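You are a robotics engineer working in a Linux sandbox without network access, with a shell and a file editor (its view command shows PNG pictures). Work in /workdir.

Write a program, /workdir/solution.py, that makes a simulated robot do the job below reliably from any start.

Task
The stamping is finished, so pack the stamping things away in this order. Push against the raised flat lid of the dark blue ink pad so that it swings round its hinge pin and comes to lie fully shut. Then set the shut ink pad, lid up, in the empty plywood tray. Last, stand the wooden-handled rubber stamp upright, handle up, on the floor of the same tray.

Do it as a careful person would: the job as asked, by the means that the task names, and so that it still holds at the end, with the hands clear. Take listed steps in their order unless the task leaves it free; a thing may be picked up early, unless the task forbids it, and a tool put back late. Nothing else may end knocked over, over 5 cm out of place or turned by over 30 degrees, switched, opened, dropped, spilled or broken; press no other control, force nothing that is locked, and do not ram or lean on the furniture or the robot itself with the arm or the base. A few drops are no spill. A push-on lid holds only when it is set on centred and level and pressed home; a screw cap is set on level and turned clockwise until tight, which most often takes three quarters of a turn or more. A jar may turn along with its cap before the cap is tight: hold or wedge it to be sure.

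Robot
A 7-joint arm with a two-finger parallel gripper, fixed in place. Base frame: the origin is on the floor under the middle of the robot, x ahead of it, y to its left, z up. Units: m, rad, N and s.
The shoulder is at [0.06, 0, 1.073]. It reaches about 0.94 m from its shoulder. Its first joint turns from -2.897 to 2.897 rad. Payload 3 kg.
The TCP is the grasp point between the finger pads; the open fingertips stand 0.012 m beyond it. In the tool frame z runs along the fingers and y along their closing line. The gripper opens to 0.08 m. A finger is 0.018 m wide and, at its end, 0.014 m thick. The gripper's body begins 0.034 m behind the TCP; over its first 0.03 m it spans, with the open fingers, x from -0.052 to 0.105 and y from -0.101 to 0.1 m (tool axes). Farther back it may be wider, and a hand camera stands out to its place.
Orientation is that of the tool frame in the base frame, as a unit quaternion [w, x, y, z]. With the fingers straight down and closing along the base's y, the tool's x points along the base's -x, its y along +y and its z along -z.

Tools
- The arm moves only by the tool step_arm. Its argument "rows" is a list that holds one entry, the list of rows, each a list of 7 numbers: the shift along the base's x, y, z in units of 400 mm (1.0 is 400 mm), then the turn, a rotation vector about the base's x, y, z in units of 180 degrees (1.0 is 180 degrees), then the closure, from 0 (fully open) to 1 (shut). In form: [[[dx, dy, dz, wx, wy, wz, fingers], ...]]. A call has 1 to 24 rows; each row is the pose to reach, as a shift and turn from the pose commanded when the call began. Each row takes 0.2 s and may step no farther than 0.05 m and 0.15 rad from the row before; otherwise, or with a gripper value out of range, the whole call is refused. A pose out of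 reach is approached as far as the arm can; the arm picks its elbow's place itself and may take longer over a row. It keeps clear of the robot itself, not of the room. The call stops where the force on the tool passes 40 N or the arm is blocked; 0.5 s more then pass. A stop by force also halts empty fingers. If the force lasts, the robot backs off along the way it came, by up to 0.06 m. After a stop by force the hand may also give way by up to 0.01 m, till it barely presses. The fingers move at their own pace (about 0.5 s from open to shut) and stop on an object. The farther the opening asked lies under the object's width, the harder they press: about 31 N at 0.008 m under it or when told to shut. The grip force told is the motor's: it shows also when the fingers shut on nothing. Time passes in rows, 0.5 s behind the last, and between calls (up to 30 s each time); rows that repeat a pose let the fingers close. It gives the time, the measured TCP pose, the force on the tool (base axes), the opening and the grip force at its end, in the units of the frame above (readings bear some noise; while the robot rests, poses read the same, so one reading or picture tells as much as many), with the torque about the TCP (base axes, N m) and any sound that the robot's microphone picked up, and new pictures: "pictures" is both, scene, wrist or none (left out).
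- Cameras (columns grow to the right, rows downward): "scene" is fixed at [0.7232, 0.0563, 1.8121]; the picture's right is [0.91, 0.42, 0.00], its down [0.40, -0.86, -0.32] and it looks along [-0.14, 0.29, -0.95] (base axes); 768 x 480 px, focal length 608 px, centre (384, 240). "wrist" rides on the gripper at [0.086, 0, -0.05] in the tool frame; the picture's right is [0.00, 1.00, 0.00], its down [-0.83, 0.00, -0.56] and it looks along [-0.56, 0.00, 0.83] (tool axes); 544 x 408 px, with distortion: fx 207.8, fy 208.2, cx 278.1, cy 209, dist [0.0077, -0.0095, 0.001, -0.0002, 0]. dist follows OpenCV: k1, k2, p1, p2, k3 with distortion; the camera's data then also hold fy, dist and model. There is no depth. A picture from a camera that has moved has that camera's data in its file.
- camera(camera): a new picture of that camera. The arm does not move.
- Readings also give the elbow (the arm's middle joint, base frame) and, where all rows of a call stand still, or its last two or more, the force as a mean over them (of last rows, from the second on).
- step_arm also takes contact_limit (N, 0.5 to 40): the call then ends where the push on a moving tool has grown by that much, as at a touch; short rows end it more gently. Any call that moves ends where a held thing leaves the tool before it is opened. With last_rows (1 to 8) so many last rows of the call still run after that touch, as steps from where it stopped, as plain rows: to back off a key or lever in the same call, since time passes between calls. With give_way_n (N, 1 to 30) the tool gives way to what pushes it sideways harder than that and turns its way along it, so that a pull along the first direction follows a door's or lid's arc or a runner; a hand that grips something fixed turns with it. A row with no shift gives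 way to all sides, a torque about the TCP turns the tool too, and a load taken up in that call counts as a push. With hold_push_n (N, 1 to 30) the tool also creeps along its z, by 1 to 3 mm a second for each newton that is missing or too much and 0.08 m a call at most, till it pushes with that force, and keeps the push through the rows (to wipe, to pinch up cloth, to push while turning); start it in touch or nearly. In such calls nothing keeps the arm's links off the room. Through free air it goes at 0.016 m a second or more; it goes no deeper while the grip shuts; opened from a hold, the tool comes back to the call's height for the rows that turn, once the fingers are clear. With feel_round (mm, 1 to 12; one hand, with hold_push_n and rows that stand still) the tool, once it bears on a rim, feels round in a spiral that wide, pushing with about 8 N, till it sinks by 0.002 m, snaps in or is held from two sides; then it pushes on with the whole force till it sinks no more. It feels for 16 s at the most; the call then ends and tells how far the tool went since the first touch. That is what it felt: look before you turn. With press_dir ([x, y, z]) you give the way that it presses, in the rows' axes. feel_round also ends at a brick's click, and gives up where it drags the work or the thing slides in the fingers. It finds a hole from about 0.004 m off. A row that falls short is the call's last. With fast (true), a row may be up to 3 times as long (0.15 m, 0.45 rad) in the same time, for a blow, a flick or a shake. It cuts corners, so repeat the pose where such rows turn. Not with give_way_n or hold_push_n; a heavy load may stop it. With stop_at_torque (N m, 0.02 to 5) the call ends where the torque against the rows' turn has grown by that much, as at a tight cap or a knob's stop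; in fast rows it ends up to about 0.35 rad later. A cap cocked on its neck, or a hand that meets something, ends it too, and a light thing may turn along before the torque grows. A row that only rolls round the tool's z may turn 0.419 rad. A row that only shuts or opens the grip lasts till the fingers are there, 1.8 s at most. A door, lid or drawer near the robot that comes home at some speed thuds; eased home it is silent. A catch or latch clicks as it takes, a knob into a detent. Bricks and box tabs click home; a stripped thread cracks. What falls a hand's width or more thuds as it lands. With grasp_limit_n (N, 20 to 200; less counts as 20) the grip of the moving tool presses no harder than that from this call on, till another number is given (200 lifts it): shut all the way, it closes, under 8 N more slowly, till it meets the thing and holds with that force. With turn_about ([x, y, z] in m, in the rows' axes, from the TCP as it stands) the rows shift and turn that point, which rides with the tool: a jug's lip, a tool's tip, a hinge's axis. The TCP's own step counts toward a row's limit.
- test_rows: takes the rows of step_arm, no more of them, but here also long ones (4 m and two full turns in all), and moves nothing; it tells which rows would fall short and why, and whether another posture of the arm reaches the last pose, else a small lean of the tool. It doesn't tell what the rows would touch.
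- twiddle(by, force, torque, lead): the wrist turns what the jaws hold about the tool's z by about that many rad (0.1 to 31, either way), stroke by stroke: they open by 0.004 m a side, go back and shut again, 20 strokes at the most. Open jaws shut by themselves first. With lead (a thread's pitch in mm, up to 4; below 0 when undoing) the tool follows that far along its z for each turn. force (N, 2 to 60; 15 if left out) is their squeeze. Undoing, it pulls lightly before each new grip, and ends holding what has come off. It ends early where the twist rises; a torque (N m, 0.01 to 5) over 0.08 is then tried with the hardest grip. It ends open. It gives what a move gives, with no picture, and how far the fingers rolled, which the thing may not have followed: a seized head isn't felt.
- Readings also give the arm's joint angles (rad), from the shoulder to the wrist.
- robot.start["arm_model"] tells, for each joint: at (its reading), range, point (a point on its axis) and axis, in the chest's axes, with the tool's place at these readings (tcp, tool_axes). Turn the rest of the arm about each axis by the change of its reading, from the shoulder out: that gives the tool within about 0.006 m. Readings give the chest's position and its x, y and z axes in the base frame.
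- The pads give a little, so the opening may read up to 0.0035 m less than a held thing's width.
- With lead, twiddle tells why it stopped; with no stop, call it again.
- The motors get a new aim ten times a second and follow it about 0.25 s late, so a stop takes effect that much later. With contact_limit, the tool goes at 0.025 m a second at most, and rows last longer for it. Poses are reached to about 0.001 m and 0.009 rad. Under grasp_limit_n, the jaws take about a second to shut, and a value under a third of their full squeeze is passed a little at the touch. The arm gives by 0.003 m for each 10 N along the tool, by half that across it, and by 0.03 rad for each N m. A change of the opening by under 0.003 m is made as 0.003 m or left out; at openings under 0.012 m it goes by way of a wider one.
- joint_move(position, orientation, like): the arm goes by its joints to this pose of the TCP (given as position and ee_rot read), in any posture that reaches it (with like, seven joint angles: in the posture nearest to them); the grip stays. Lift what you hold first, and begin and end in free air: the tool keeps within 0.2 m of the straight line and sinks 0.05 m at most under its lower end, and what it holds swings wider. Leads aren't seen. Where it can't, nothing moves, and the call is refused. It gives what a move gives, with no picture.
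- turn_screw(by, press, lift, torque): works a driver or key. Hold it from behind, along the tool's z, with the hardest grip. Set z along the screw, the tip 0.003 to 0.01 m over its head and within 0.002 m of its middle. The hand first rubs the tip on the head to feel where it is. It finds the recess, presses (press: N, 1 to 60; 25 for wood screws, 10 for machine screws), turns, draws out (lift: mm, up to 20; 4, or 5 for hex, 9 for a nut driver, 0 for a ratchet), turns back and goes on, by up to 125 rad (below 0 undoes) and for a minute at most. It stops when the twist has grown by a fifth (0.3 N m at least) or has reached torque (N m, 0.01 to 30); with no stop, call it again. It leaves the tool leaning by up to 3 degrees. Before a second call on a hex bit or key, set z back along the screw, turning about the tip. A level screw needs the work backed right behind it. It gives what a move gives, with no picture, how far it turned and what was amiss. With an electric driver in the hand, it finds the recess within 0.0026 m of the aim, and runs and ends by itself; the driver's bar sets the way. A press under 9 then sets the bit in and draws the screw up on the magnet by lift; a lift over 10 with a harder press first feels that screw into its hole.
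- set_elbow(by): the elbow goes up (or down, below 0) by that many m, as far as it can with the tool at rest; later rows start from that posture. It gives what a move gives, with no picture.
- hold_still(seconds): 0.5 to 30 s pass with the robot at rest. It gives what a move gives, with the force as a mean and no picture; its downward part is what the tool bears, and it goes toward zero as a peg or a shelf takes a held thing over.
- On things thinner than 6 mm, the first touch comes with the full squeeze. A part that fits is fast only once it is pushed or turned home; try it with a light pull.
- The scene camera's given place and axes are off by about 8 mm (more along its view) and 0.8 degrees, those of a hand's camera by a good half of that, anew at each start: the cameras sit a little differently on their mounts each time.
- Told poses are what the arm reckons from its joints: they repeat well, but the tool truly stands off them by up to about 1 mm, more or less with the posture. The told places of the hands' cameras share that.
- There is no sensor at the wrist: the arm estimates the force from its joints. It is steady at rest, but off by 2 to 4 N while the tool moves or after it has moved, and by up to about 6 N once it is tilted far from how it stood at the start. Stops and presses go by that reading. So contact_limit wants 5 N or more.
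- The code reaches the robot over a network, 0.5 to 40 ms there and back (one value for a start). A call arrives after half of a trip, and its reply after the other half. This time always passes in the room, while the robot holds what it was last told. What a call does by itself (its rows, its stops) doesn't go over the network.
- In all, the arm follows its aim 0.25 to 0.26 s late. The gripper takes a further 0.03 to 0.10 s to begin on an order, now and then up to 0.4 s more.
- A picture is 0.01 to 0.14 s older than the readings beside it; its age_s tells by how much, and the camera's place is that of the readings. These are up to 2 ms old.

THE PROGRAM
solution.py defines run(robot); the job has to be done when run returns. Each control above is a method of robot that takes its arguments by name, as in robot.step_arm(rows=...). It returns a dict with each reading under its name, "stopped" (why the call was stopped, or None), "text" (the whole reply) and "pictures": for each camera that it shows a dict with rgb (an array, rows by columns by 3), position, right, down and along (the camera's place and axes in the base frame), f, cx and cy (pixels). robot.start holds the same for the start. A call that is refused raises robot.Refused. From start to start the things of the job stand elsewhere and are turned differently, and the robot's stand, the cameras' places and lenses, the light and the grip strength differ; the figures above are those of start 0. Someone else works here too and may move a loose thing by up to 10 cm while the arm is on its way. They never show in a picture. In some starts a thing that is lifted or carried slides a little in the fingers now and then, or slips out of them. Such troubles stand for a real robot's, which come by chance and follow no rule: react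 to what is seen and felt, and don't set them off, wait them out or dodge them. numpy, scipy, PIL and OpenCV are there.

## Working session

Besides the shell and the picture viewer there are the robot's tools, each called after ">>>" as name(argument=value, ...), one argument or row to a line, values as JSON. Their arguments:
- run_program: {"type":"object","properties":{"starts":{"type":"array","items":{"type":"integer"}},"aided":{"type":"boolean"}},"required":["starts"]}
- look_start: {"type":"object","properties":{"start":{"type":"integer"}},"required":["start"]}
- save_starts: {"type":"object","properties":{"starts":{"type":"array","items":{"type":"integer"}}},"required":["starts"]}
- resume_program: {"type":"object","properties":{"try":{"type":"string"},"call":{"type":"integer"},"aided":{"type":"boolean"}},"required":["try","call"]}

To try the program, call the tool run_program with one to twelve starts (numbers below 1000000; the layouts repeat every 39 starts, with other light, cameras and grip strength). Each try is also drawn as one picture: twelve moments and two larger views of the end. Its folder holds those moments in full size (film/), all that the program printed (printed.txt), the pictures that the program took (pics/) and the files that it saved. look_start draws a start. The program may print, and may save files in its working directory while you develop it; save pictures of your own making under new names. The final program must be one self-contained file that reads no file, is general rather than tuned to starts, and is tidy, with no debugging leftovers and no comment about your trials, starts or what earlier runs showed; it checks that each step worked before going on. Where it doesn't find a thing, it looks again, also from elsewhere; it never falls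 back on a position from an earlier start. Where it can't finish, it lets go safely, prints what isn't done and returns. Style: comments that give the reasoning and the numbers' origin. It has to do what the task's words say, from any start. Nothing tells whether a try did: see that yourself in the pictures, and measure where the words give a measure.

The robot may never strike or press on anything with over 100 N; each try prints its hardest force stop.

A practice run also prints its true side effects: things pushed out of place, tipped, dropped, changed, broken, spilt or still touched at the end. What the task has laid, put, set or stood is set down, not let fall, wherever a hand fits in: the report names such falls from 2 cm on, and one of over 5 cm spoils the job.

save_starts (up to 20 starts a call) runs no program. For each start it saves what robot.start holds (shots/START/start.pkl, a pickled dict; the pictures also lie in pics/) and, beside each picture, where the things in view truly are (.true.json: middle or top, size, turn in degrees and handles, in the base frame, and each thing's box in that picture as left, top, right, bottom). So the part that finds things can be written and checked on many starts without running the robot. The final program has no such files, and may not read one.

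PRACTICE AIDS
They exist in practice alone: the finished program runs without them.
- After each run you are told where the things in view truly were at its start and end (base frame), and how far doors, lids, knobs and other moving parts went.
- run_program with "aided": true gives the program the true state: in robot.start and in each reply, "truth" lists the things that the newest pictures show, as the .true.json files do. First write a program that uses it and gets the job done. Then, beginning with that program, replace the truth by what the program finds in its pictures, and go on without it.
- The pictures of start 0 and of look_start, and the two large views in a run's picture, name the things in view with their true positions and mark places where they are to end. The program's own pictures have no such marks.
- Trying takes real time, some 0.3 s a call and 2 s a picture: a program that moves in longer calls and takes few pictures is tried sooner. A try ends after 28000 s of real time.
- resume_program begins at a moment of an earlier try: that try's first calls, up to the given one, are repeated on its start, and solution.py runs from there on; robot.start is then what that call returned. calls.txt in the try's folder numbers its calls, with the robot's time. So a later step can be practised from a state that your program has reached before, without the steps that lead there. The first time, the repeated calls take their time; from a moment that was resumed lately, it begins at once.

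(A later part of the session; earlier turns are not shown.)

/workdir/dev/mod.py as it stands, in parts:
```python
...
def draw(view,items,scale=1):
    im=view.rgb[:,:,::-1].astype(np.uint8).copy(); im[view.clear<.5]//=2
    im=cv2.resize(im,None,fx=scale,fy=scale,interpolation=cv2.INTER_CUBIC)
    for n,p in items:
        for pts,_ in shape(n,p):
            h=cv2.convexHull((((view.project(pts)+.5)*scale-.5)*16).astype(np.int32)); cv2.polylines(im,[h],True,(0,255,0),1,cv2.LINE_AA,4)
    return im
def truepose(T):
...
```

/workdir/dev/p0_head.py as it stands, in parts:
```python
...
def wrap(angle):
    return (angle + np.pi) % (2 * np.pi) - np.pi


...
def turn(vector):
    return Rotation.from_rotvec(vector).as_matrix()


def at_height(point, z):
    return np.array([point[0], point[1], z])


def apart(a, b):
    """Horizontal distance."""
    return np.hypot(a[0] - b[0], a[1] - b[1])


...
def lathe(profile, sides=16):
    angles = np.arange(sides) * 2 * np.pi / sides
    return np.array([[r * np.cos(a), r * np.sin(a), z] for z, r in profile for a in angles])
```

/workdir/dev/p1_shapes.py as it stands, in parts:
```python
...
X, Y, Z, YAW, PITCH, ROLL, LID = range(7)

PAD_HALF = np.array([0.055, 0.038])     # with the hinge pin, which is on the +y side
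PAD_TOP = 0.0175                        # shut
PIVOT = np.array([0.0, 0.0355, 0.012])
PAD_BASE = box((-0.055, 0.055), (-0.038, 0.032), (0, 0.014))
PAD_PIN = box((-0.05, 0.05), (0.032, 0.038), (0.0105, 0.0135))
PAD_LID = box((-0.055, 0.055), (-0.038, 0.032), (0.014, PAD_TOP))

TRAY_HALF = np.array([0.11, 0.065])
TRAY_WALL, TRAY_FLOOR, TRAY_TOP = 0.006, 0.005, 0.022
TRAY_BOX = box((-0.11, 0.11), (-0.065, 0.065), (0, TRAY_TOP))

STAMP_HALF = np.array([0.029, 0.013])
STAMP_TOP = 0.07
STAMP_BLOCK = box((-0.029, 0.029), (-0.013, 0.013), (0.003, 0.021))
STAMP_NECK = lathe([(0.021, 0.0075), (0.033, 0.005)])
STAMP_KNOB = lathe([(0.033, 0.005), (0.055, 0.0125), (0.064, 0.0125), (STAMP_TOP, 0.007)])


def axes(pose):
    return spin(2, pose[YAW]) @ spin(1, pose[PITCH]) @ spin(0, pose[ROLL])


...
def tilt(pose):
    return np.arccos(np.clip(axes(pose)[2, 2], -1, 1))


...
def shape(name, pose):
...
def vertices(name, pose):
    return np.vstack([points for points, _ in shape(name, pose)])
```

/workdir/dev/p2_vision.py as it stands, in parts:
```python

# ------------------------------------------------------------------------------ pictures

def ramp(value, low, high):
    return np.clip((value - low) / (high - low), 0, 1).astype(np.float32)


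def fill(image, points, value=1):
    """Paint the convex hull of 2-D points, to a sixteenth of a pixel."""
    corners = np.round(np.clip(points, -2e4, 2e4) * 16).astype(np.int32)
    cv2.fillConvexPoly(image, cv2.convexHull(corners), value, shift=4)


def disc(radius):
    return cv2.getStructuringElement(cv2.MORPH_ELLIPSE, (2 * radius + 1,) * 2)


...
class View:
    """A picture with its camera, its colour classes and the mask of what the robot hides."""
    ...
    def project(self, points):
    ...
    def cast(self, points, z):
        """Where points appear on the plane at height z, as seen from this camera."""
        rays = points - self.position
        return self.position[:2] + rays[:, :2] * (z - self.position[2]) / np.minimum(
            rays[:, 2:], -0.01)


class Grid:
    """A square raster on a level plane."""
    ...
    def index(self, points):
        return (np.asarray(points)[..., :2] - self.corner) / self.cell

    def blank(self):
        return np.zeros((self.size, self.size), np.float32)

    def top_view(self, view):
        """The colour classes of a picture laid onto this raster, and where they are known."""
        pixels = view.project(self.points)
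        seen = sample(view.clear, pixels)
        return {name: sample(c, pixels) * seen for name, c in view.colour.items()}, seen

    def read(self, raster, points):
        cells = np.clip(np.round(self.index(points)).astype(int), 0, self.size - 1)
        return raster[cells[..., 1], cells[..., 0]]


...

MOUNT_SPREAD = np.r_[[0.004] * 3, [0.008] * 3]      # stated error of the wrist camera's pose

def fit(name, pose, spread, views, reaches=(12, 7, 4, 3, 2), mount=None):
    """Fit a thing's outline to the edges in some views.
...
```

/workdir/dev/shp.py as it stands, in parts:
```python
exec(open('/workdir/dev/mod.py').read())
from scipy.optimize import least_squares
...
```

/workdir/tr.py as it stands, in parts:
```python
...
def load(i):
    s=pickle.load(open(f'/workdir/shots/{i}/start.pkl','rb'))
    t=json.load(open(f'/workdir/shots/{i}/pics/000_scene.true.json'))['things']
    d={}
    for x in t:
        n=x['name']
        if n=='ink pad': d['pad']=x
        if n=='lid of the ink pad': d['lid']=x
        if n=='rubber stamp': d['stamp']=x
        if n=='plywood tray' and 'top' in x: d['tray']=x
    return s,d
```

View /workdir/z.png

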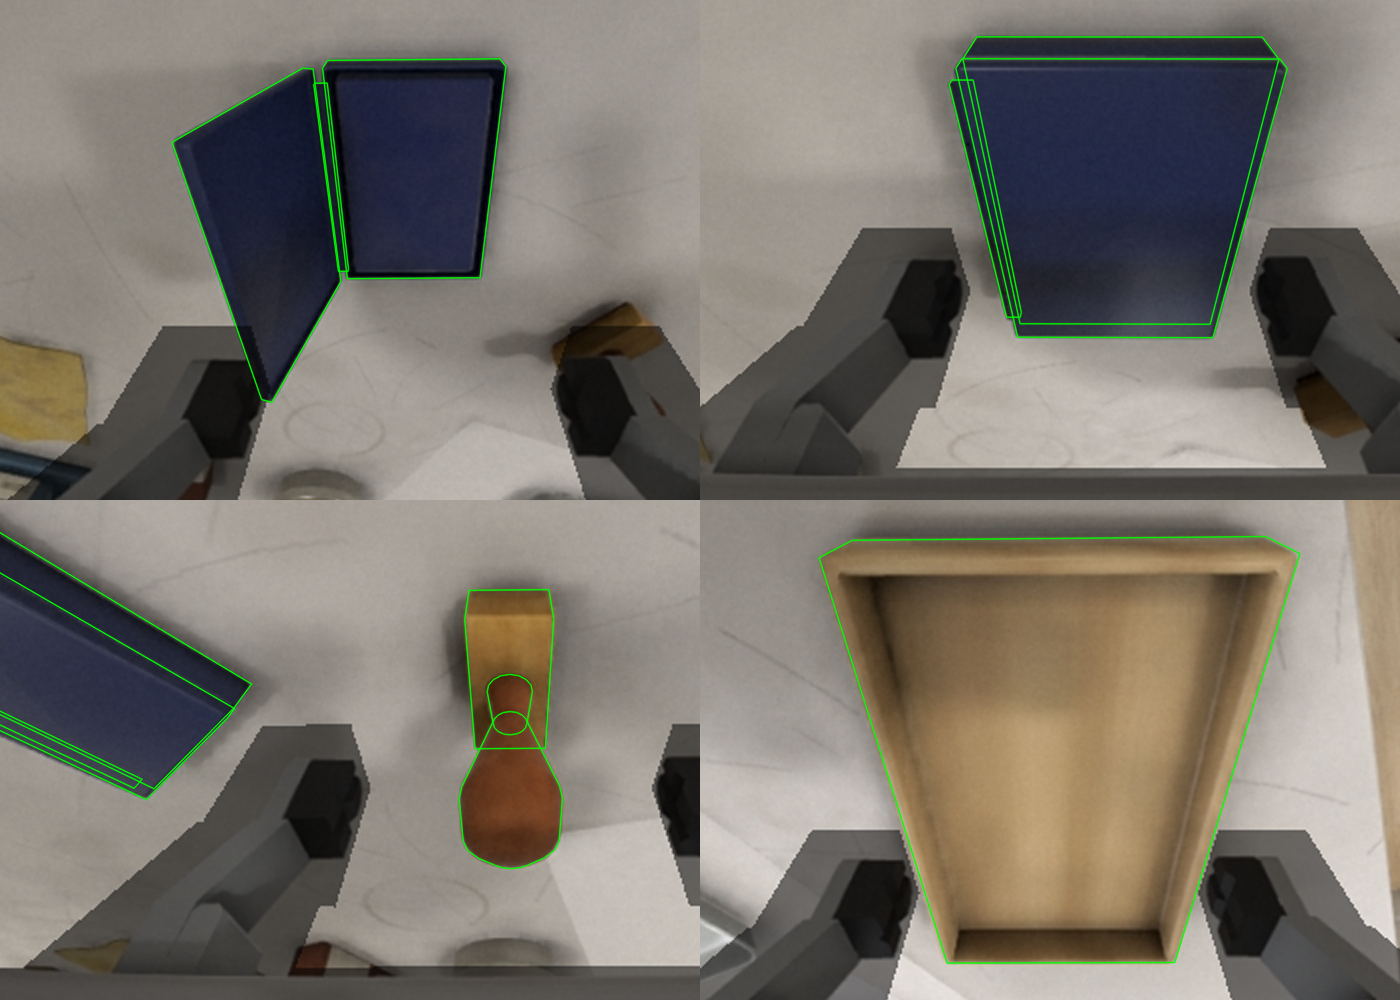

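```bash
cd /workdir; python3 - <<'E'
import re
s=open('dev/p1_shapes.py').read()
a=s.index('PAD_HALF'); b=s.index('def axes')
s=s[:a]+'''PAD_HALF = np.array([0.055, 0.038])     # with the hinge pin, which is on the +y side
PAD_TOP = 0.017                         # shut
PIVOT = np.array([0.0, 0.0355, 0.012])
PAD_BASE = box((-0.0545, 0.0545), (-0.0375, 0.033), (0, 0.012))
PAD_PIN = box((-0.0485, 0.0485), (0.033, 0.0372), (0.011, 0.013))
PAD_LID = box((-0.0546, 0.0546), (-0.0375, 0.033), (0.0124, PAD_TOP))

TRAY_HALF = np.array([0.11, 0.065])
TRAY_WALL, TRAY_FLOOR, TRAY_TOP = 0.006, 0.005, 0.022
TRAY_BOX = np.vstack([box((-0.11, 0.11), (-0.065, 0.065), (0.002, TRAY_TOP - 0.002)),
                      box((-0.108, 0.108), (-0.063, 0.063), (0, TRAY_TOP))])    # eased edges

STAMP_HALF = np.array([0.029, 0.013])
STAMP_TOP = 0.07
STAMP_BLOCK = box((-0.0284, 0.0284), (-0.0127, 0.0127), (0.0025, 0.0187))
STAMP_NECK = lathe([(0.0187, 0.0073), (0.032, 0.005)])
STAMP_KNOB = lathe([(0.032, 0.005), (0.056, 0.0128), (0.0665, 0.0109), (STAMP_TOP, 0.005)])


'''+s[b:]
open('dev/p1_shapes.py','w').write(s)
s=open('dev/p2_vision.py').read()
s=s.replace('''MOUNT_SPREAD = np.r_[[0.004] * 3, [0.008] * 3]      # stated error of the wrist camera's pose''','''# The stated error of the wrist camera's pose: 5 mm (more along its view) and half a degree.
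MOUNT_SPREAD = np.array([0.005, 0.005, 0.009, 0.008, 0.008, 0.008])''')
open('dev/p2_vision.py','w').write(s)
E
cat > dev/p3_search.py <<'E'

# ------------------------------------------------------------------------ finding things

def guesses(name, lids):
    """The ways in which a thing can rest, as poses over the origin."""
    if name == "pad":
        return [[0, 0, BENCH_Z, yaw, 0, 0, lid] for lid in lids
                for yaw in np.radians(np.arange(0, 360, 10))]
    poses = [[0, 0, BENCH_Z, yaw, 0, 0, 0]
             for yaw in np.radians(np.arange(0, 180, 6 if name == "tray" else 12))]
    if name == "stamp":
        # Fallen over, it lies on a long side of its block, or on an end and on the knob.
        for yaw in np.radians(np.arange(0, 360, 12)):
            poses.append([0, 0, BENCH_Z + STAMP_HALF[1], yaw, 0, np.pi / 2, 0])
            poses.append([0, 0, BENCH_Z + 0.033, yaw, np.radians(110), 0, 0])
    return poses


def masks(name, pose, canvas, place):
    """The thing's silhouette for each of its colours; place maps its points to the canvas."""
    drawn = {}
    for points, colour in shape(name, pose):
        part = np.zeros(canvas, np.float32)
        fill(part, place(points))
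        for other in drawn.values():
            other *= 1 - part       # parts are listed from the bottom up
        drawn[colour] = np.maximum(drawn.get(colour, 0), part)
    return drawn


def colour_match(view, name, pose):
    """How well the worst part has its own colour, and how much of the thing is in view."""
    drawn = masks(name, pose, view.clear.shape, view.project)
    whole = sum(drawn.values())
    area = cv2.contourArea(cv2.convexHull(view.project(vertices(name, pose)).astype(np.float32)))
    shares = [(view.colour[colour] * part * view.clear).sum() / (part * view.clear).sum()
              for colour, part in drawn.items() if (part * view.clear).sum() > 0.08 * whole.sum()]
    in_picture = min(1.0, 1.5 * whole.sum() / max(area, 1))    # the hull also spans the gaps
    return min(shares, default=0.0), in_picture * (whole * view.clear).sum() / max(whole.sum(), 1)


def blobs(view, name, middle, radius, bench):
    """Middles of the patches that have the thing's colour and about its size, on the bench."""
    grid = Grid(middle, radius, 0.003, BENCH_Z + 0.015)
    colour, least, most = {"pad": ("blue", 0.0015, 0.05), "tray": ("wood", 0.005, 0.06),
                           "stamp": ("russet", 0.00012, 0.006)}[name]       # areas in m2
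    patch = grid.top_view(view)[0][colour] > 0.5
    if name == "tray":
        patch &= bench.depth(grid.points) > 0.025       # the floor is wood as well
    patch = cv2.morphologyEx(patch.astype(np.uint8), cv2.MORPH_CLOSE, disc(1))
    _, _, stats, centres = cv2.connectedComponentsWithStats(patch)
    areas = stats[:, cv2.CC_STAT_AREA] * grid.cell ** 2
    found = [grid.corner + centres[k] * grid.cell for k in range(1, len(areas))
             if least < areas[k] < most]
    found = [xy for xy in found if bench.depth(xy) > -0.05 and apart(xy, SHOULDER) < 1.1]
    return sorted(found, key=lambda xy: apart(xy, middle))[:6]


def match(view, name, xy, lids, bench):
    """The resting poses whose silhouettes best cover the patch at xy."""
    if name == "stamp":     # the patch is the knob, which shows beyond the stamp's foot
        xy = xy + (view.position[:2] - xy) * 0.02 / (view.position[2] - BENCH_Z)
    cell, half = (0.0015, 0.1) if name == "stamp" else (0.003, 0.16)
    stencil = Grid(xy, half, cell, BENCH_Z + 0.015)
    grid = Grid(xy, half + 0.07, cell, stencil.z)
    colour, seen = grid.top_view(view)
    on_bench = ramp(bench.depth(grid.points), 0.0, 0.02)
    gain = {"blue": 2.5 * colour["blue"] - seen,
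            "wood": (2 * colour["wood"] - seen) * np.maximum(on_bench, 1 - colour["wood"]),
            "ochre": 2.5 * colour["ochre"] + colour["russet"] - seen,
            "russet": 2.5 * colour["russet"] + colour["ochre"] - seen}
    ranked = []
    for guess in guesses(name, lids):
        pose = np.array(guess, float)
        pose[:2] = xy
        drawn = masks(name, pose, (stencil.size,) * 2,
                      lambda points: stencil.index(view.cast(points, stencil.z)))
        score = sum(cv2.matchTemplate(gain[c], part, cv2.TM_CCORR) for c, part in drawn.items())
        _, peak, _, corner = cv2.minMaxLoc(score)
        pose[:2] += grid.corner + np.array(corner) * cell - stencil.corner
        ranked.append((peak, pose))
    ranked.sort(key=lambda entry: -entry[0])
    distinct = []
    for peak, pose in ranked:
        if peak > 0.75 * ranked[0][0] and all(
                np.abs(wrap(pose[YAW:] - other[YAW:])).max() > 0.3 for other in distinct):
            distinct.append(pose)
    return distinct[:4]


def freedom(name, loose=False):
    """Spread of a first guess: flat on its support, or loose in height and tilt as well."""
    z, slant = (0.01, 0.2) if loose else (0, 0)
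    return np.array([0.02, 0.02, z, 0.3, slant, slant, 0.3 * (name == "pad")])


def detect(view, name, middle, radius, lids, bench):
    """The best fit of a thing within radius of middle in one view, or None."""
    best, best_score = None, 0.25
    for xy in blobs(view, name, middle, radius, bench):
        for guess in match(view, name, xy, lids, bench):
            size = view.focal[0] * 0.008 / np.linalg.norm(guess[:3] - view.position)
            first = int(np.clip(size, 3, 12))       # 8 mm, the error of a coarse match
            pose, share, _ = fit(name, guess, freedom(name), [view], (first, first, 3, 2))
            tint, visible = colour_match(view, name, pose)
            if visible > 0.4 and share * tint > best_score:
                best, best_score = pose, share * tint
    return best


class Bench:
    """The bench's outline and its clutter, from scene pictures."""

    def __init__(self):
        self.grid = Grid(SHOULDER, 1.2, 0.005, BENCH_Z)
        self.grey, self.seen = self.grid.blank(), self.grid.blank()
        self.inside, self.busy = self.grid.blank(), self.grid.blank()

    def add_outline(self, view):
        colour, seen = self.grid.top_view(view)
        self.grey = np.where(seen > 0.99, colour["grey"], self.grey)
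        self.seen = np.maximum(self.seen, seen > 0.99)
        # The opening removes glints on the floor; the hull takes in what lies on the bench.
        patch = cv2.morphologyEx((self.grey > 0.5).astype(np.uint8), cv2.MORPH_OPEN, disc(5))
        count, labels = cv2.connectedComponents(patch)
        reach = np.linalg.norm(self.grid.points[..., :2] - SHOULDER[:2], axis=2)
        votes = np.bincount(labels[(reach > 0.45) & (reach < 0.9)], minlength=count + 1)
        top = np.zeros_like(patch)
        if votes[1:].max() > 0:
            fill(top, np.argwhere(labels == 1 + votes[1:].argmax())[:, ::-1])
        self.inside = self.grid.cell * (cv2.distanceTransform(top, cv2.DIST_L2, 5)
                                        - cv2.distanceTransform(1 - top, cv2.DIST_L2, 5))

    def add_clutter(self, view, things):
        """Whatever is coloured or dark on the bench, apart from the things of the job."""
        colour, seen = self.grid.top_view(view)
        own = self.grid.blank()
        for name, pose in things.items():
            fill(own, self.grid.index(view.cast(vertices(name, pose), BENCH_Z)))
        busy = (colour["grey"] < 0.3) & (cv2.dilate(own, disc(4)) == 0) & (self.inside > 0.02)
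        busy = cv2.morphologyEx(busy.astype(np.uint8), cv2.MORPH_OPEN, disc(1))
        self.busy = np.where(seen > 0.99, busy, self.busy).astype(np.float32)

    def depth(self, points):
        """How far points lie inside the bench's edge."""
        return self.grid.read(self.inside, points)

    def room(self, points):
        """How far points lie from the clutter."""
        free = (self.busy < 0.5).astype(np.uint8)
        return self.grid.read(cv2.distanceTransform(free, cv2.DIST_L2, 5), points) * self.grid.cell

E
cat > dev/p4_arm.py <<'E'

# ------------------------------------------------------------------------------- the arm

TIP = 0.0115            # the fingertips stand this far beyond the TCP
OPEN = 0.08
BALL = lathe([(-1, 0.4), (-0.4, 1), (0.4, 1), (1, 0.4)], 8)


def tool_pose(reading):
    w, x, y, z = reading["ee_rot"]
    return np.array(reading["position"], float), Rotation.from_quat([x, y, z, w]).as_matrix()


def hand_silhouette(reading):
    """The fingers and the palm as convex parts, a little large, to mask the wrist picture."""
    position, rotation = tool_pose(reading)
    half = reading["width"] / 2
    parts = [box((-0.05, 0.022), (-0.11, 0.11), (-0.034, -0.06))]
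    for s in (1, -1):
        parts.append(box((-0.011, 0.011), (s * (half - 0.003), s * (half + 0.017)),
                         (-0.012, 0.014)))
        parts.append(np.vstack([
            box((-0.012, 0.012), (s * half, s * (half + 0.018)), (-0.008,)),
            box((-0.013, 0.015), (s * (half + 0.003), s * (half + 0.033)), (-0.04,))]))
    return [part @ rotation.T + position for part in parts]


def arm_silhouette(reading, model):
    """The whole arm as convex parts, to mask the scene picture."""
    rotation, shift = np.eye(3), np.array(reading["chest position"], float)
    joints = []
    for point, axis, at, now in zip(model["point"], model["axis"], model["at"],
                                    reading["joint angles"]):
        joints.append(rotation @ point + shift)
        rotation = rotation @ turn(np.array(axis) * (now - at))
        shift = joints[-1] - rotation @ point
    position, tool = tool_pose(reading)
    palm = position - 0.09 * tool[:, 2]
    links = [(at_height(SHOULDER, 0.72), SHOULDER, 0.12), (SHOULDER, joints[3], 0.11),
             (joints[3], joints[4], 0.11), (joints[4], position - 0.21 * tool[:, 2], 0.075),
             (position - 0.23 * tool[:, 2], palm, 0.065)]
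    parts = [np.vstack([a + radius * BALL, b + radius * BALL]) for a, b, radius in links]
    parts.append(box((-0.045, 0.045), (-0.11, 0.11), (-0.12, -0.03)) @ tool.T + position)
    parts.append(box((0, 0.11), (-0.025, 0.025), (-0.09, -0.03)) @ tool.T + position)
    return parts + hand_silhouette(reading)

E
cat > dev/t_scene.py <<'E'
exec(open('/workdir/dev/mod.py').read())
import json,time
ims=[]
for i in map(int,sys.argv[1:]) if sys.argv[1:] else range(40):
    s=pickle.load(open(f'shots/{i}/start.pkl','rb')); T=truepose(json.load(open(f'shots/{i}/pics/000_scene.true.json'))['things'])
    t0=time.time()
    v=View(s['pictures']['scene'],arm_silhouette(s,s['arm_model'])); b=Bench(); b.add_outline(v)
    found={};o=''
    for n in('pad','stamp','tray'):
        p=detect(v,n,SHOULDER,1.1,np.radians([105]),b)
        if p is None: o+=' %s NONE'%n; continue
        found[n]=p; d=p-T[n]; dy=wrap(d[3]) if n=='pad' else wrap(2*d[3])/2
        o+=' | %s %3.0f %3.0f y%3.0f %s q%.2f %.2f %.2f'%(n,d[0]*1e3,d[1]*1e3,np.degrees(dy),'l%.0f'%np.degrees(p[6]) if n=='pad' else 'LYING' if tilt(p)>.1 else '',fit(n,p,freedom(n),[v],(2,))[1],*colour_match(v,n,p))
    b.add_clutter(v,found)
    print(i,o,'%.1fs'%(time.time()-t0))
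    im=draw(v,found.items())
    for lev,col in((b.inside>0,(0,0,255)),(b.busy>.5,(255,0,255))):
        for c in cv2.findContours(lev.astype(np.uint8),cv2.RETR_LIST,cv2.CHAIN_APPROX_SIMPLE)[0]:
            P=np.c_[b.grid.corner+c[:,0]*b.grid.cell,np.full(len(c),BENCH_Z)]; cv2.polylines(im,[v.project(P).astype(np.int32)],True,col,2)
    cv2.putText(im,str(i),(10,30),0,1,(0,0,255),2); ims.append(cv2.resize(im,(384,240),interpolation=cv2.INTER_AREA))
while len(ims)%5: ims.append(ims[0]*0)
cv2.imwrite('z.png',np.vstack([np.hstack(ims[k:k+5]) for k in range(0,len(ims),5)]))
E
python3 dev/t_scene.py
```

```text
0  | pad   3  15 y -1 l104 q0.99 0.94 1.00 | stamp   4  16 y -1  q0.94 0.66 1.00 | tray   8  20 y  1  q0.50 0.95 1.00 1.1s
1  | pad  -2   5 y -0 l103 q0.99 0.93 1.00 | stamp   1   4 y  0  q0.89 0.72 1.00 | tray  -1  -1 y -0  q0.56 0.94 0.97 0.6s
2  | pad   8  -3 y  2 l105 q0.94 0.94 1.00 | stamp  11  -6 y -2  q0.81 0.61 1.00 | tray   8 -11 y  1  q0.98 0.99 0.94 0.7s
3  | pad   9   1 y -1 l103 q0.99 0.94 1.00 | stamp -26 602 y 48  q0.67 0.80 0.69 | tray  19   6 y  0  q0.53 0.94 1.00 0.9s
4  | pad  -4  15 y  0 l104 q0.93 0.93 1.00 | stamp  -5  14 y  0  q1.00 0.72 1.00 | tray  -7  11 y  0  q0.54 0.97 1.00 0.9s
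5  | pad  -1  15 y  0 l104 q0.77 0.93 1.00 | stamp  -3  14 y  2  q0.88 0.74 1.00 | tray   1   9 y  1  q0.56 0.96 0.93 0.6s
6  | pad  -3  10 y  0 l104 q0.98 0.96 1.00 | stamp  -2  10 y -1  q0.97 0.65 1.00 | tray  -6   9 y  0  q0.79 0.97 0.97 0.7s
7  | pad   8  -1 y -0 l104 q0.98 0.92 1.00 | stamp  11   1 y -1  q0.83 0.63 1.00 | tray  12  -0 y -1  q0.53 0.96 1.00 0.6s
8  | pad  17 -10 y -0 l107 q1.00 0.94 1.00 | stamp  13  -9 y -1  q0.93 0.65 1.00 | tray  13 -10 y  0  q0.55 0.95 1.00 1.2s
9  | pad  10   5 y -0 l103 q0.99 0.92 1.00 | stamp  10   5 y  2  q0.97 0.56 1.00 | tray  13  -4 y -0  q0.46 0.93 1.00 0.9s
10  | pad  -4   1 y  0 l105 q0.99 0.94 1.00 | stamp  -4  -0 y  1  q1.00 0.65 1.00 | tray  -8   4 y -1  q0.45 0.94 1.00 1.2s
11  | pad  -5  -2 y -1 l104 q0.97 0.93 1.00 | stamp  -4  -2 y  0  q0.97 0.70 1.00 | tray  -2  -5 y -4  q0.33 0.93 1.00 0.6s
12  | pad -11  -9 y -1 l106 q1.00 0.93 1.00 stamp NONE | tray -11  -6 y -0  q0.63 0.79 0.75 0.6s
13  | pad  21 -10 y -1 l106 q1.00 0.94 1.00 | stamp  16  -9 y -1  q1.00 0.68 1.00 | tray   9  -6 y -1  q0.75 0.97 0.64 1.2s
14  | pad  11   7 y -2 l105 q0.99 0.97 1.00 | stamp  12  12 y -1  q1.00 0.76 1.00 | tray  12  16 y -1  q0.89 0.98 1.00 0.6s
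15  | pad   0  11 y -0 l105 q0.96 0.94 1.00 | stamp  -3  13 y -0  q0.92 0.65 1.00 | tray  -4  15 y -1  q0.49 0.98 1.00 0.6s
16  | pad  -5  -2 y  0 l105 q1.00 0.92 1.00 | stamp  -6  -2 y  2  q0.97 0.73 1.00 | tray  -5   1 y -0  q0.73 0.96 0.99 0.6s
17  | pad   3  -2 y -1 l104 q0.99 0.94 1.00 | stamp   3  -1 y -1  q0.92 0.75 1.00 | tray   4  -3 y -1  q0.50 0.96 1.00 0.8s
18  | pad  -9   9 y -0 l104 q0.97 0.89 1.00 | stamp  -5  10 y  1  q1.00 0.61 1.00 | tray -11  16 y -0  q0.57 0.95 1.00 1.3s
19  | pad   4 -16 y -0 l106 q0.95 0.89 1.00 | stamp   5  -8 y -2  q1.00 0.68 1.00 | tray   6  -1 y -1  q0.80 0.99 1.00 0.6s
20  | pad  -3  11 y -0 l106 q1.00 0.95 1.00 | stamp  -6  13 y -0  q1.00 0.75 1.00 | tray -11  17 y -1  q0.82 0.99 1.00 0.6s
21  | pad  11   3 y  1 l105 q0.99 0.92 1.00 | stamp  10   3 y -1  q0.93 0.67 1.00 | tray   1   1 y  0  q0.48 0.92 1.00 0.6s
22  | pad  -6   9 y  1 l104 q0.65 0.73 1.00 | stamp  -4   1 y  1  q0.92 0.66 1.00 tray NONE 0.6s
23  | pad -10   4 y  0 l104 q0.99 0.90 1.00 | stamp -10   2 y  1  q0.90 0.67 1.00 | tray  -8   1 y -1  q0.59 0.96 1.00 0.6s
24  | pad  15 -24 y  1 l106 q0.92 0.86 1.00 | stamp  13 -25 y  2  q1.00 0.52 1.00 | tray  19 -29 y -3  q0.59 0.92 1.00 0.9s
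25  | pad  -6 -25 y -2 l103 q0.76 0.88 1.00 | stamp  -0 -26 y  4  q0.82 0.72 1.00 tray NONE 0.6s
26  | pad   4  -0 y -0 l104 q0.94 0.92 1.00 | stamp   5  -0 y -1  q0.97 0.69 1.00 | tray   1  -5 y  0  q0.48 0.93 1.00 0.5s
27  | pad  -8   0 y -1 l104 q0.99 0.94 1.00 | stamp  -6   6 y -3  q0.95 0.70 1.00 | tray -10   8 y -1  q0.83 0.98 1.00 0.6s
28  | pad   6   8 y  0 l103 q0.90 0.93 1.00 | stamp   8   9 y  1  q0.74 0.78 1.00 | tray  13   2 y -0  q0.50 0.93 1.00 0.8s
29  | pad  -7  -8 y  1 l105 q0.99 0.95 1.00 | stamp  -8  -9 y  1  q0.90 0.67 1.00 | tray -12 -13 y  0  q0.57 0.97 1.00 0.8s
30  | pad  12  16 y  0 l104 q0.96 0.94 1.00 | stamp  12  15 y  0  q1.00 0.77 1.00 tray NONE 0.6s
31  | pad  -6 -17 y  0 l105 q1.00 0.96 1.00 | stamp  -4 -17 y -1  q0.98 0.78 1.00 | tray  -4 -10 y -0  q0.69 0.96 0.60 0.6s
32  | pad   8  -6 y -0 l105 q1.00 0.95 1.00 | stamp   7  -4 y -3  q0.97 0.70 1.00 | tray   4  -2 y -0  q0.49 0.97 1.00 0.7s
33  | pad  18   7 y -0 l105 q0.76 0.86 1.00 | stamp  18   9 y -1  q1.00 0.79 1.00 | tray  20  11 y -1  q0.66 0.96 1.00 0.6s
34  | pad -19   6 y -1 l104 q0.98 0.87 1.00 | stamp -11   5 y -1  q0.92 0.61 1.00 | tray 735 -697 y 80  q0.50 0.94 1.00 0.6s
35  | pad   8   7 y -0 l105 q1.00 0.90 1.00 | stamp   6   7 y  0  q0.95 0.49 1.00 | tray   4   8 y -0  q0.73 0.94 1.00 1.2s
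36  | pad  -2   0 y  1 l105 q0.98 0.91 1.00 | stamp  -4   1 y  2  q0.88 0.56 1.00 | tray  -8  -6 y  1  q0.54 0.95 1.00 1.2s
37  | pad  11  -6 y -0 l105 q0.98 0.89 1.00 | stamp   9  -5 y  2  q0.96 0.59 1.00 | tray   4 -11 y  1  q0.50 0.97 1.00 0.9s
38  | pad  -7 -17 y  1 l105 q1.00 0.93 1.00 | stamp  -7 -17 y  3  q0.94 0.63 1.00 | tray -14 -20 y  1  q0.47 0.96 1.00 0.6s
39  | pad -18  -2 y  0 l105 q0.99 0.96 1.00 | stamp -17  -3 y  1  q0.95 0.70 1.00 | tray -20  -2 y  1  q0.67 0.97 1.00 0.6s
```

View /workdir/z.png

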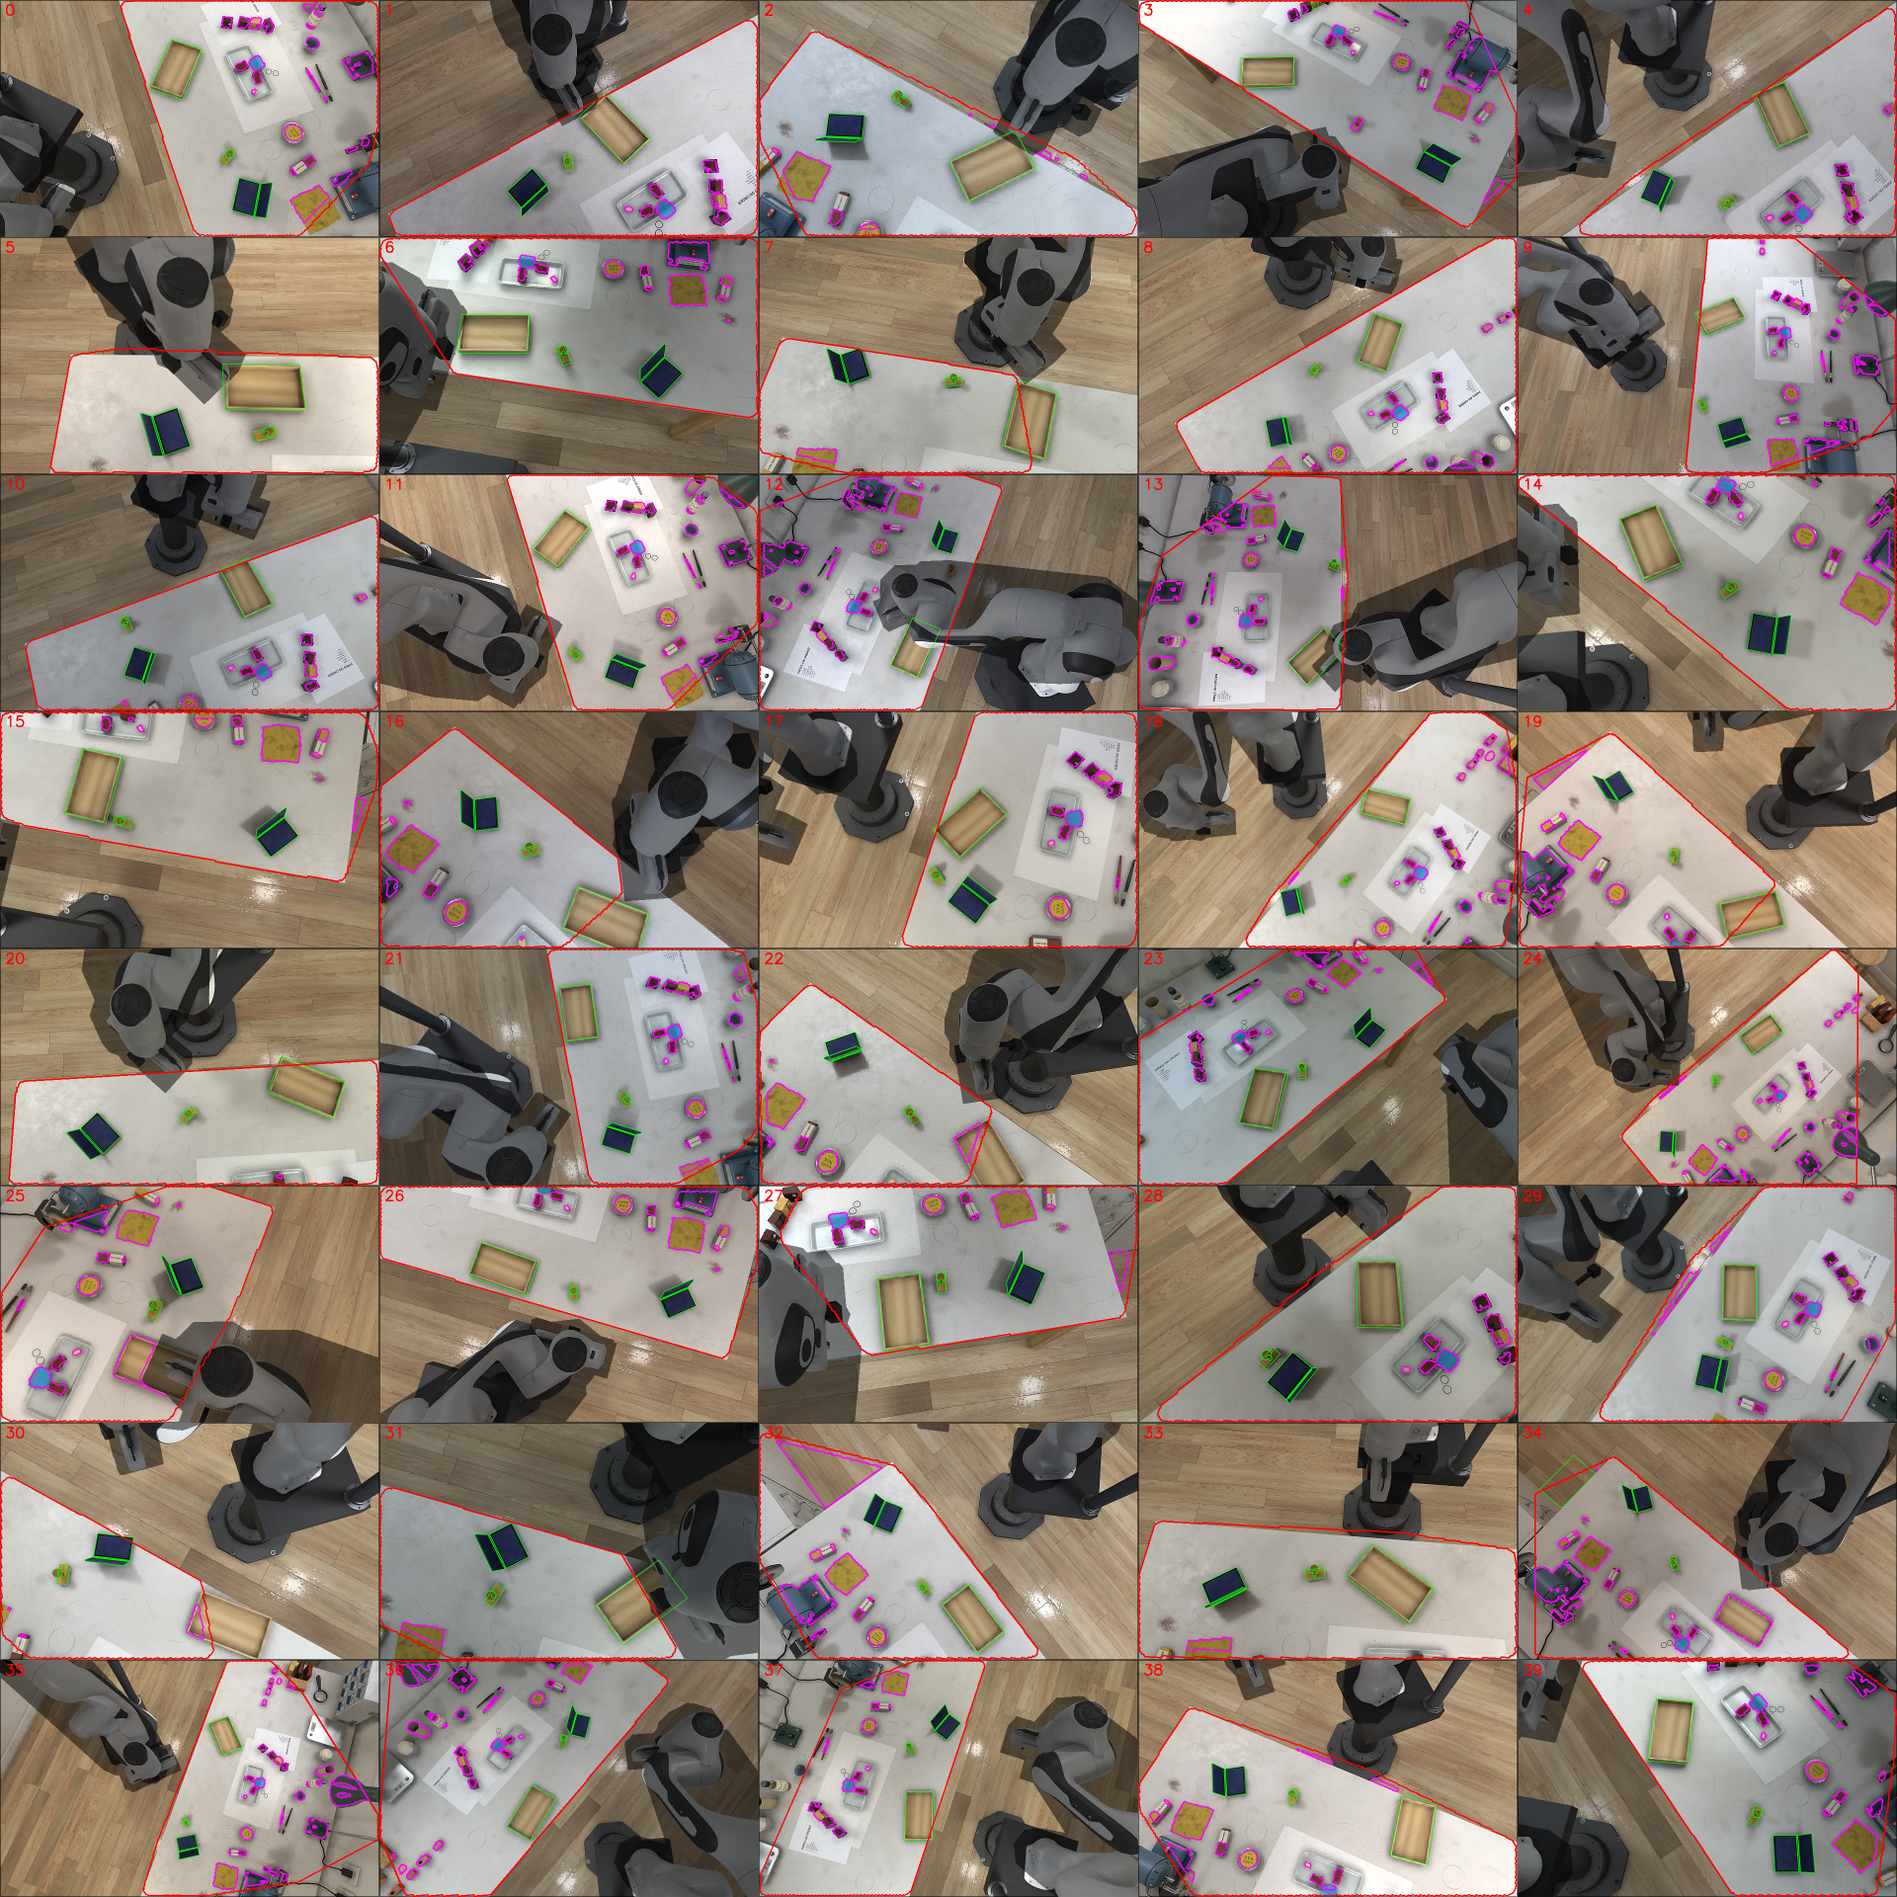

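```bash
cd /workdir && ls && ls dev runs && cat dev/p0_head.py dev/p1_shapes.py
```

```text
dev
m0.png
m1.png
m2.png
m3.png
m4.png
pics
runs
shots
solution.py
start0
tr.py
z.png
dev:
col.py
e1.py
e2.py
lib0.py
mod.py
p0_head.py
p1_shapes.py
p2_vision.py
p3_search.py
p4_arm.py
sh.py
shp.py
t_scene.py

runs:
003_start14
004_start46
004_start53
004_start55
004_start59
004_start73
004_start77
004_start92
004_start98
"""Shut the ink pad, set it in the plywood tray, and stand the rubber stamp beside it.

The three things are found by colour and located by fitting their known shapes to their
outlines: roughly in the scene camera, then to about a millimetre in the wrist camera.
Every step starts with a fresh look and is followed by one, so a thing that was moved, or
that slid or fell from the fingers, is dealt with from wherever it then lies.
Units are m, rad and N, in the base frame unless said otherwise.
"""
import heapq

import cv2
import numpy as np
from scipy.spatial.transform import Rotation

UP = np.array([0.0, 0.0, 1.0])
SHOULDER = np.array([0.06, 0.0, 1.073])
BENCH_Z = 0.76                      # height of the bench top


class Trouble(Exception):
    """A step cannot be done as things lie now."""


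def unit(angle):
    return np.array([np.cos(angle), np.sin(angle), 0.0])


def bearing(vector):
    return np.arctan2(vector[1], vector[0])


def wrap(angle):
    return (angle + np.pi) % (2 * np.pi) - np.pi


def spin(axis, angle):
    """Rotation matrix about coordinate axis 0, 1 or 2."""
    i, j = (axis + 1) % 3, (axis + 2) % 3
    m = np.eye(3)
    m[i, i] = m[j, j] = np.cos(angle)
    m[j, i], m[i, j] = np.sin(angle), -np.sin(angle)
    return m


def turn(vector):
    return Rotation.from_rotvec(vector).as_matrix()


def at_height(point, z):
    return np.array([point[0], point[1], z])


def apart(a, b):
    """Horizontal distance."""
    return np.hypot(a[0] - b[0], a[1] - b[1])


def box(xs, ys, zs):
    return np.array([[x, y, z] for x in xs for y in ys for z in zs], float)


def lathe(profile, sides=16):
    angles = np.arange(sides) * 2 * np.pi / sides
    return np.array([[r * np.cos(a), r * np.sin(a), z] for z, r in profile for a in angles])


# ---------------------------------------------------------------------------- the things
# A pose is [x, y, z, yaw, pitch, roll, lid angle] of a frame in the middle of a thing's
# underside, with x along its long side. Shapes are convex parts, each with its colour.

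X, Y, Z, YAW, PITCH, ROLL, LID = range(7)

PAD_HALF = np.array([0.055, 0.038])     # with the hinge pin, which is on the +y side
PAD_TOP = 0.017                         # shut
PIVOT = np.array([0.0, 0.0355, 0.012])
PAD_BASE = box((-0.0545, 0.0545), (-0.0375, 0.033), (0, 0.012))
PAD_PIN = box((-0.0485, 0.0485), (0.033, 0.0372), (0.011, 0.013))
PAD_LID = box((-0.0546, 0.0546), (-0.0375, 0.033), (0.0124, PAD_TOP))

TRAY_HALF = np.array([0.11, 0.065])
TRAY_WALL, TRAY_FLOOR, TRAY_TOP = 0.006, 0.005, 0.022
TRAY_BOX = np.vstack([box((-0.11, 0.11), (-0.065, 0.065), (0.002, TRAY_TOP - 0.002)),
                      box((-0.108, 0.108), (-0.063, 0.063), (0, TRAY_TOP))])    # eased edges

STAMP_HALF = np.array([0.029, 0.013])
STAMP_TOP = 0.07
STAMP_BLOCK = box((-0.0284, 0.0284), (-0.0127, 0.0127), (0.0025, 0.0187))
STAMP_NECK = lathe([(0.0187, 0.0073), (0.032, 0.005)])
STAMP_KNOB = lathe([(0.032, 0.005), (0.056, 0.0128), (0.0665, 0.0109), (STAMP_TOP, 0.005)])


def axes(pose):
    return spin(2, pose[YAW]) @ spin(1, pose[PITCH]) @ spin(0, pose[ROLL])


def to_world(pose, points):
    return np.asarray(points) @ axes(pose).T + pose[:3]


def to_local(pose, points):
    return (np.asarray(points) - pose[:3]) @ axes(pose)


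def make_pose(origin, rotation, lid=0.0):
    return np.r_[origin, Rotation.from_matrix(rotation).as_euler("ZYX"), lid]


def tilt(pose):
    return np.arccos(np.clip(axes(pose)[2, 2], -1, 1))


def swung(points, lid):
    """Points of the shut lid, turned open about the hinge pin (pad frame)."""
    return (np.asarray(points) - PIVOT) @ spin(0, -lid).T + PIVOT


def shape(name, pose):
    if name == "pad":
        parts = [(PAD_BASE, "blue"), (PAD_PIN, "blue"), (swung(PAD_LID, pose[LID]), "blue")]
    elif name == "tray":
        parts = [(TRAY_BOX, "wood")]
    else:
        parts = [(STAMP_BLOCK, "ochre"), (STAMP_NECK, "russet"), (STAMP_KNOB, "russet")]
    rotation = axes(pose)
    return [(points @ rotation.T + pose[:3], colour) for points, colour in parts]


def vertices(name, pose):
    return np.vstack([points for points, _ in shape(name, pose)])
```

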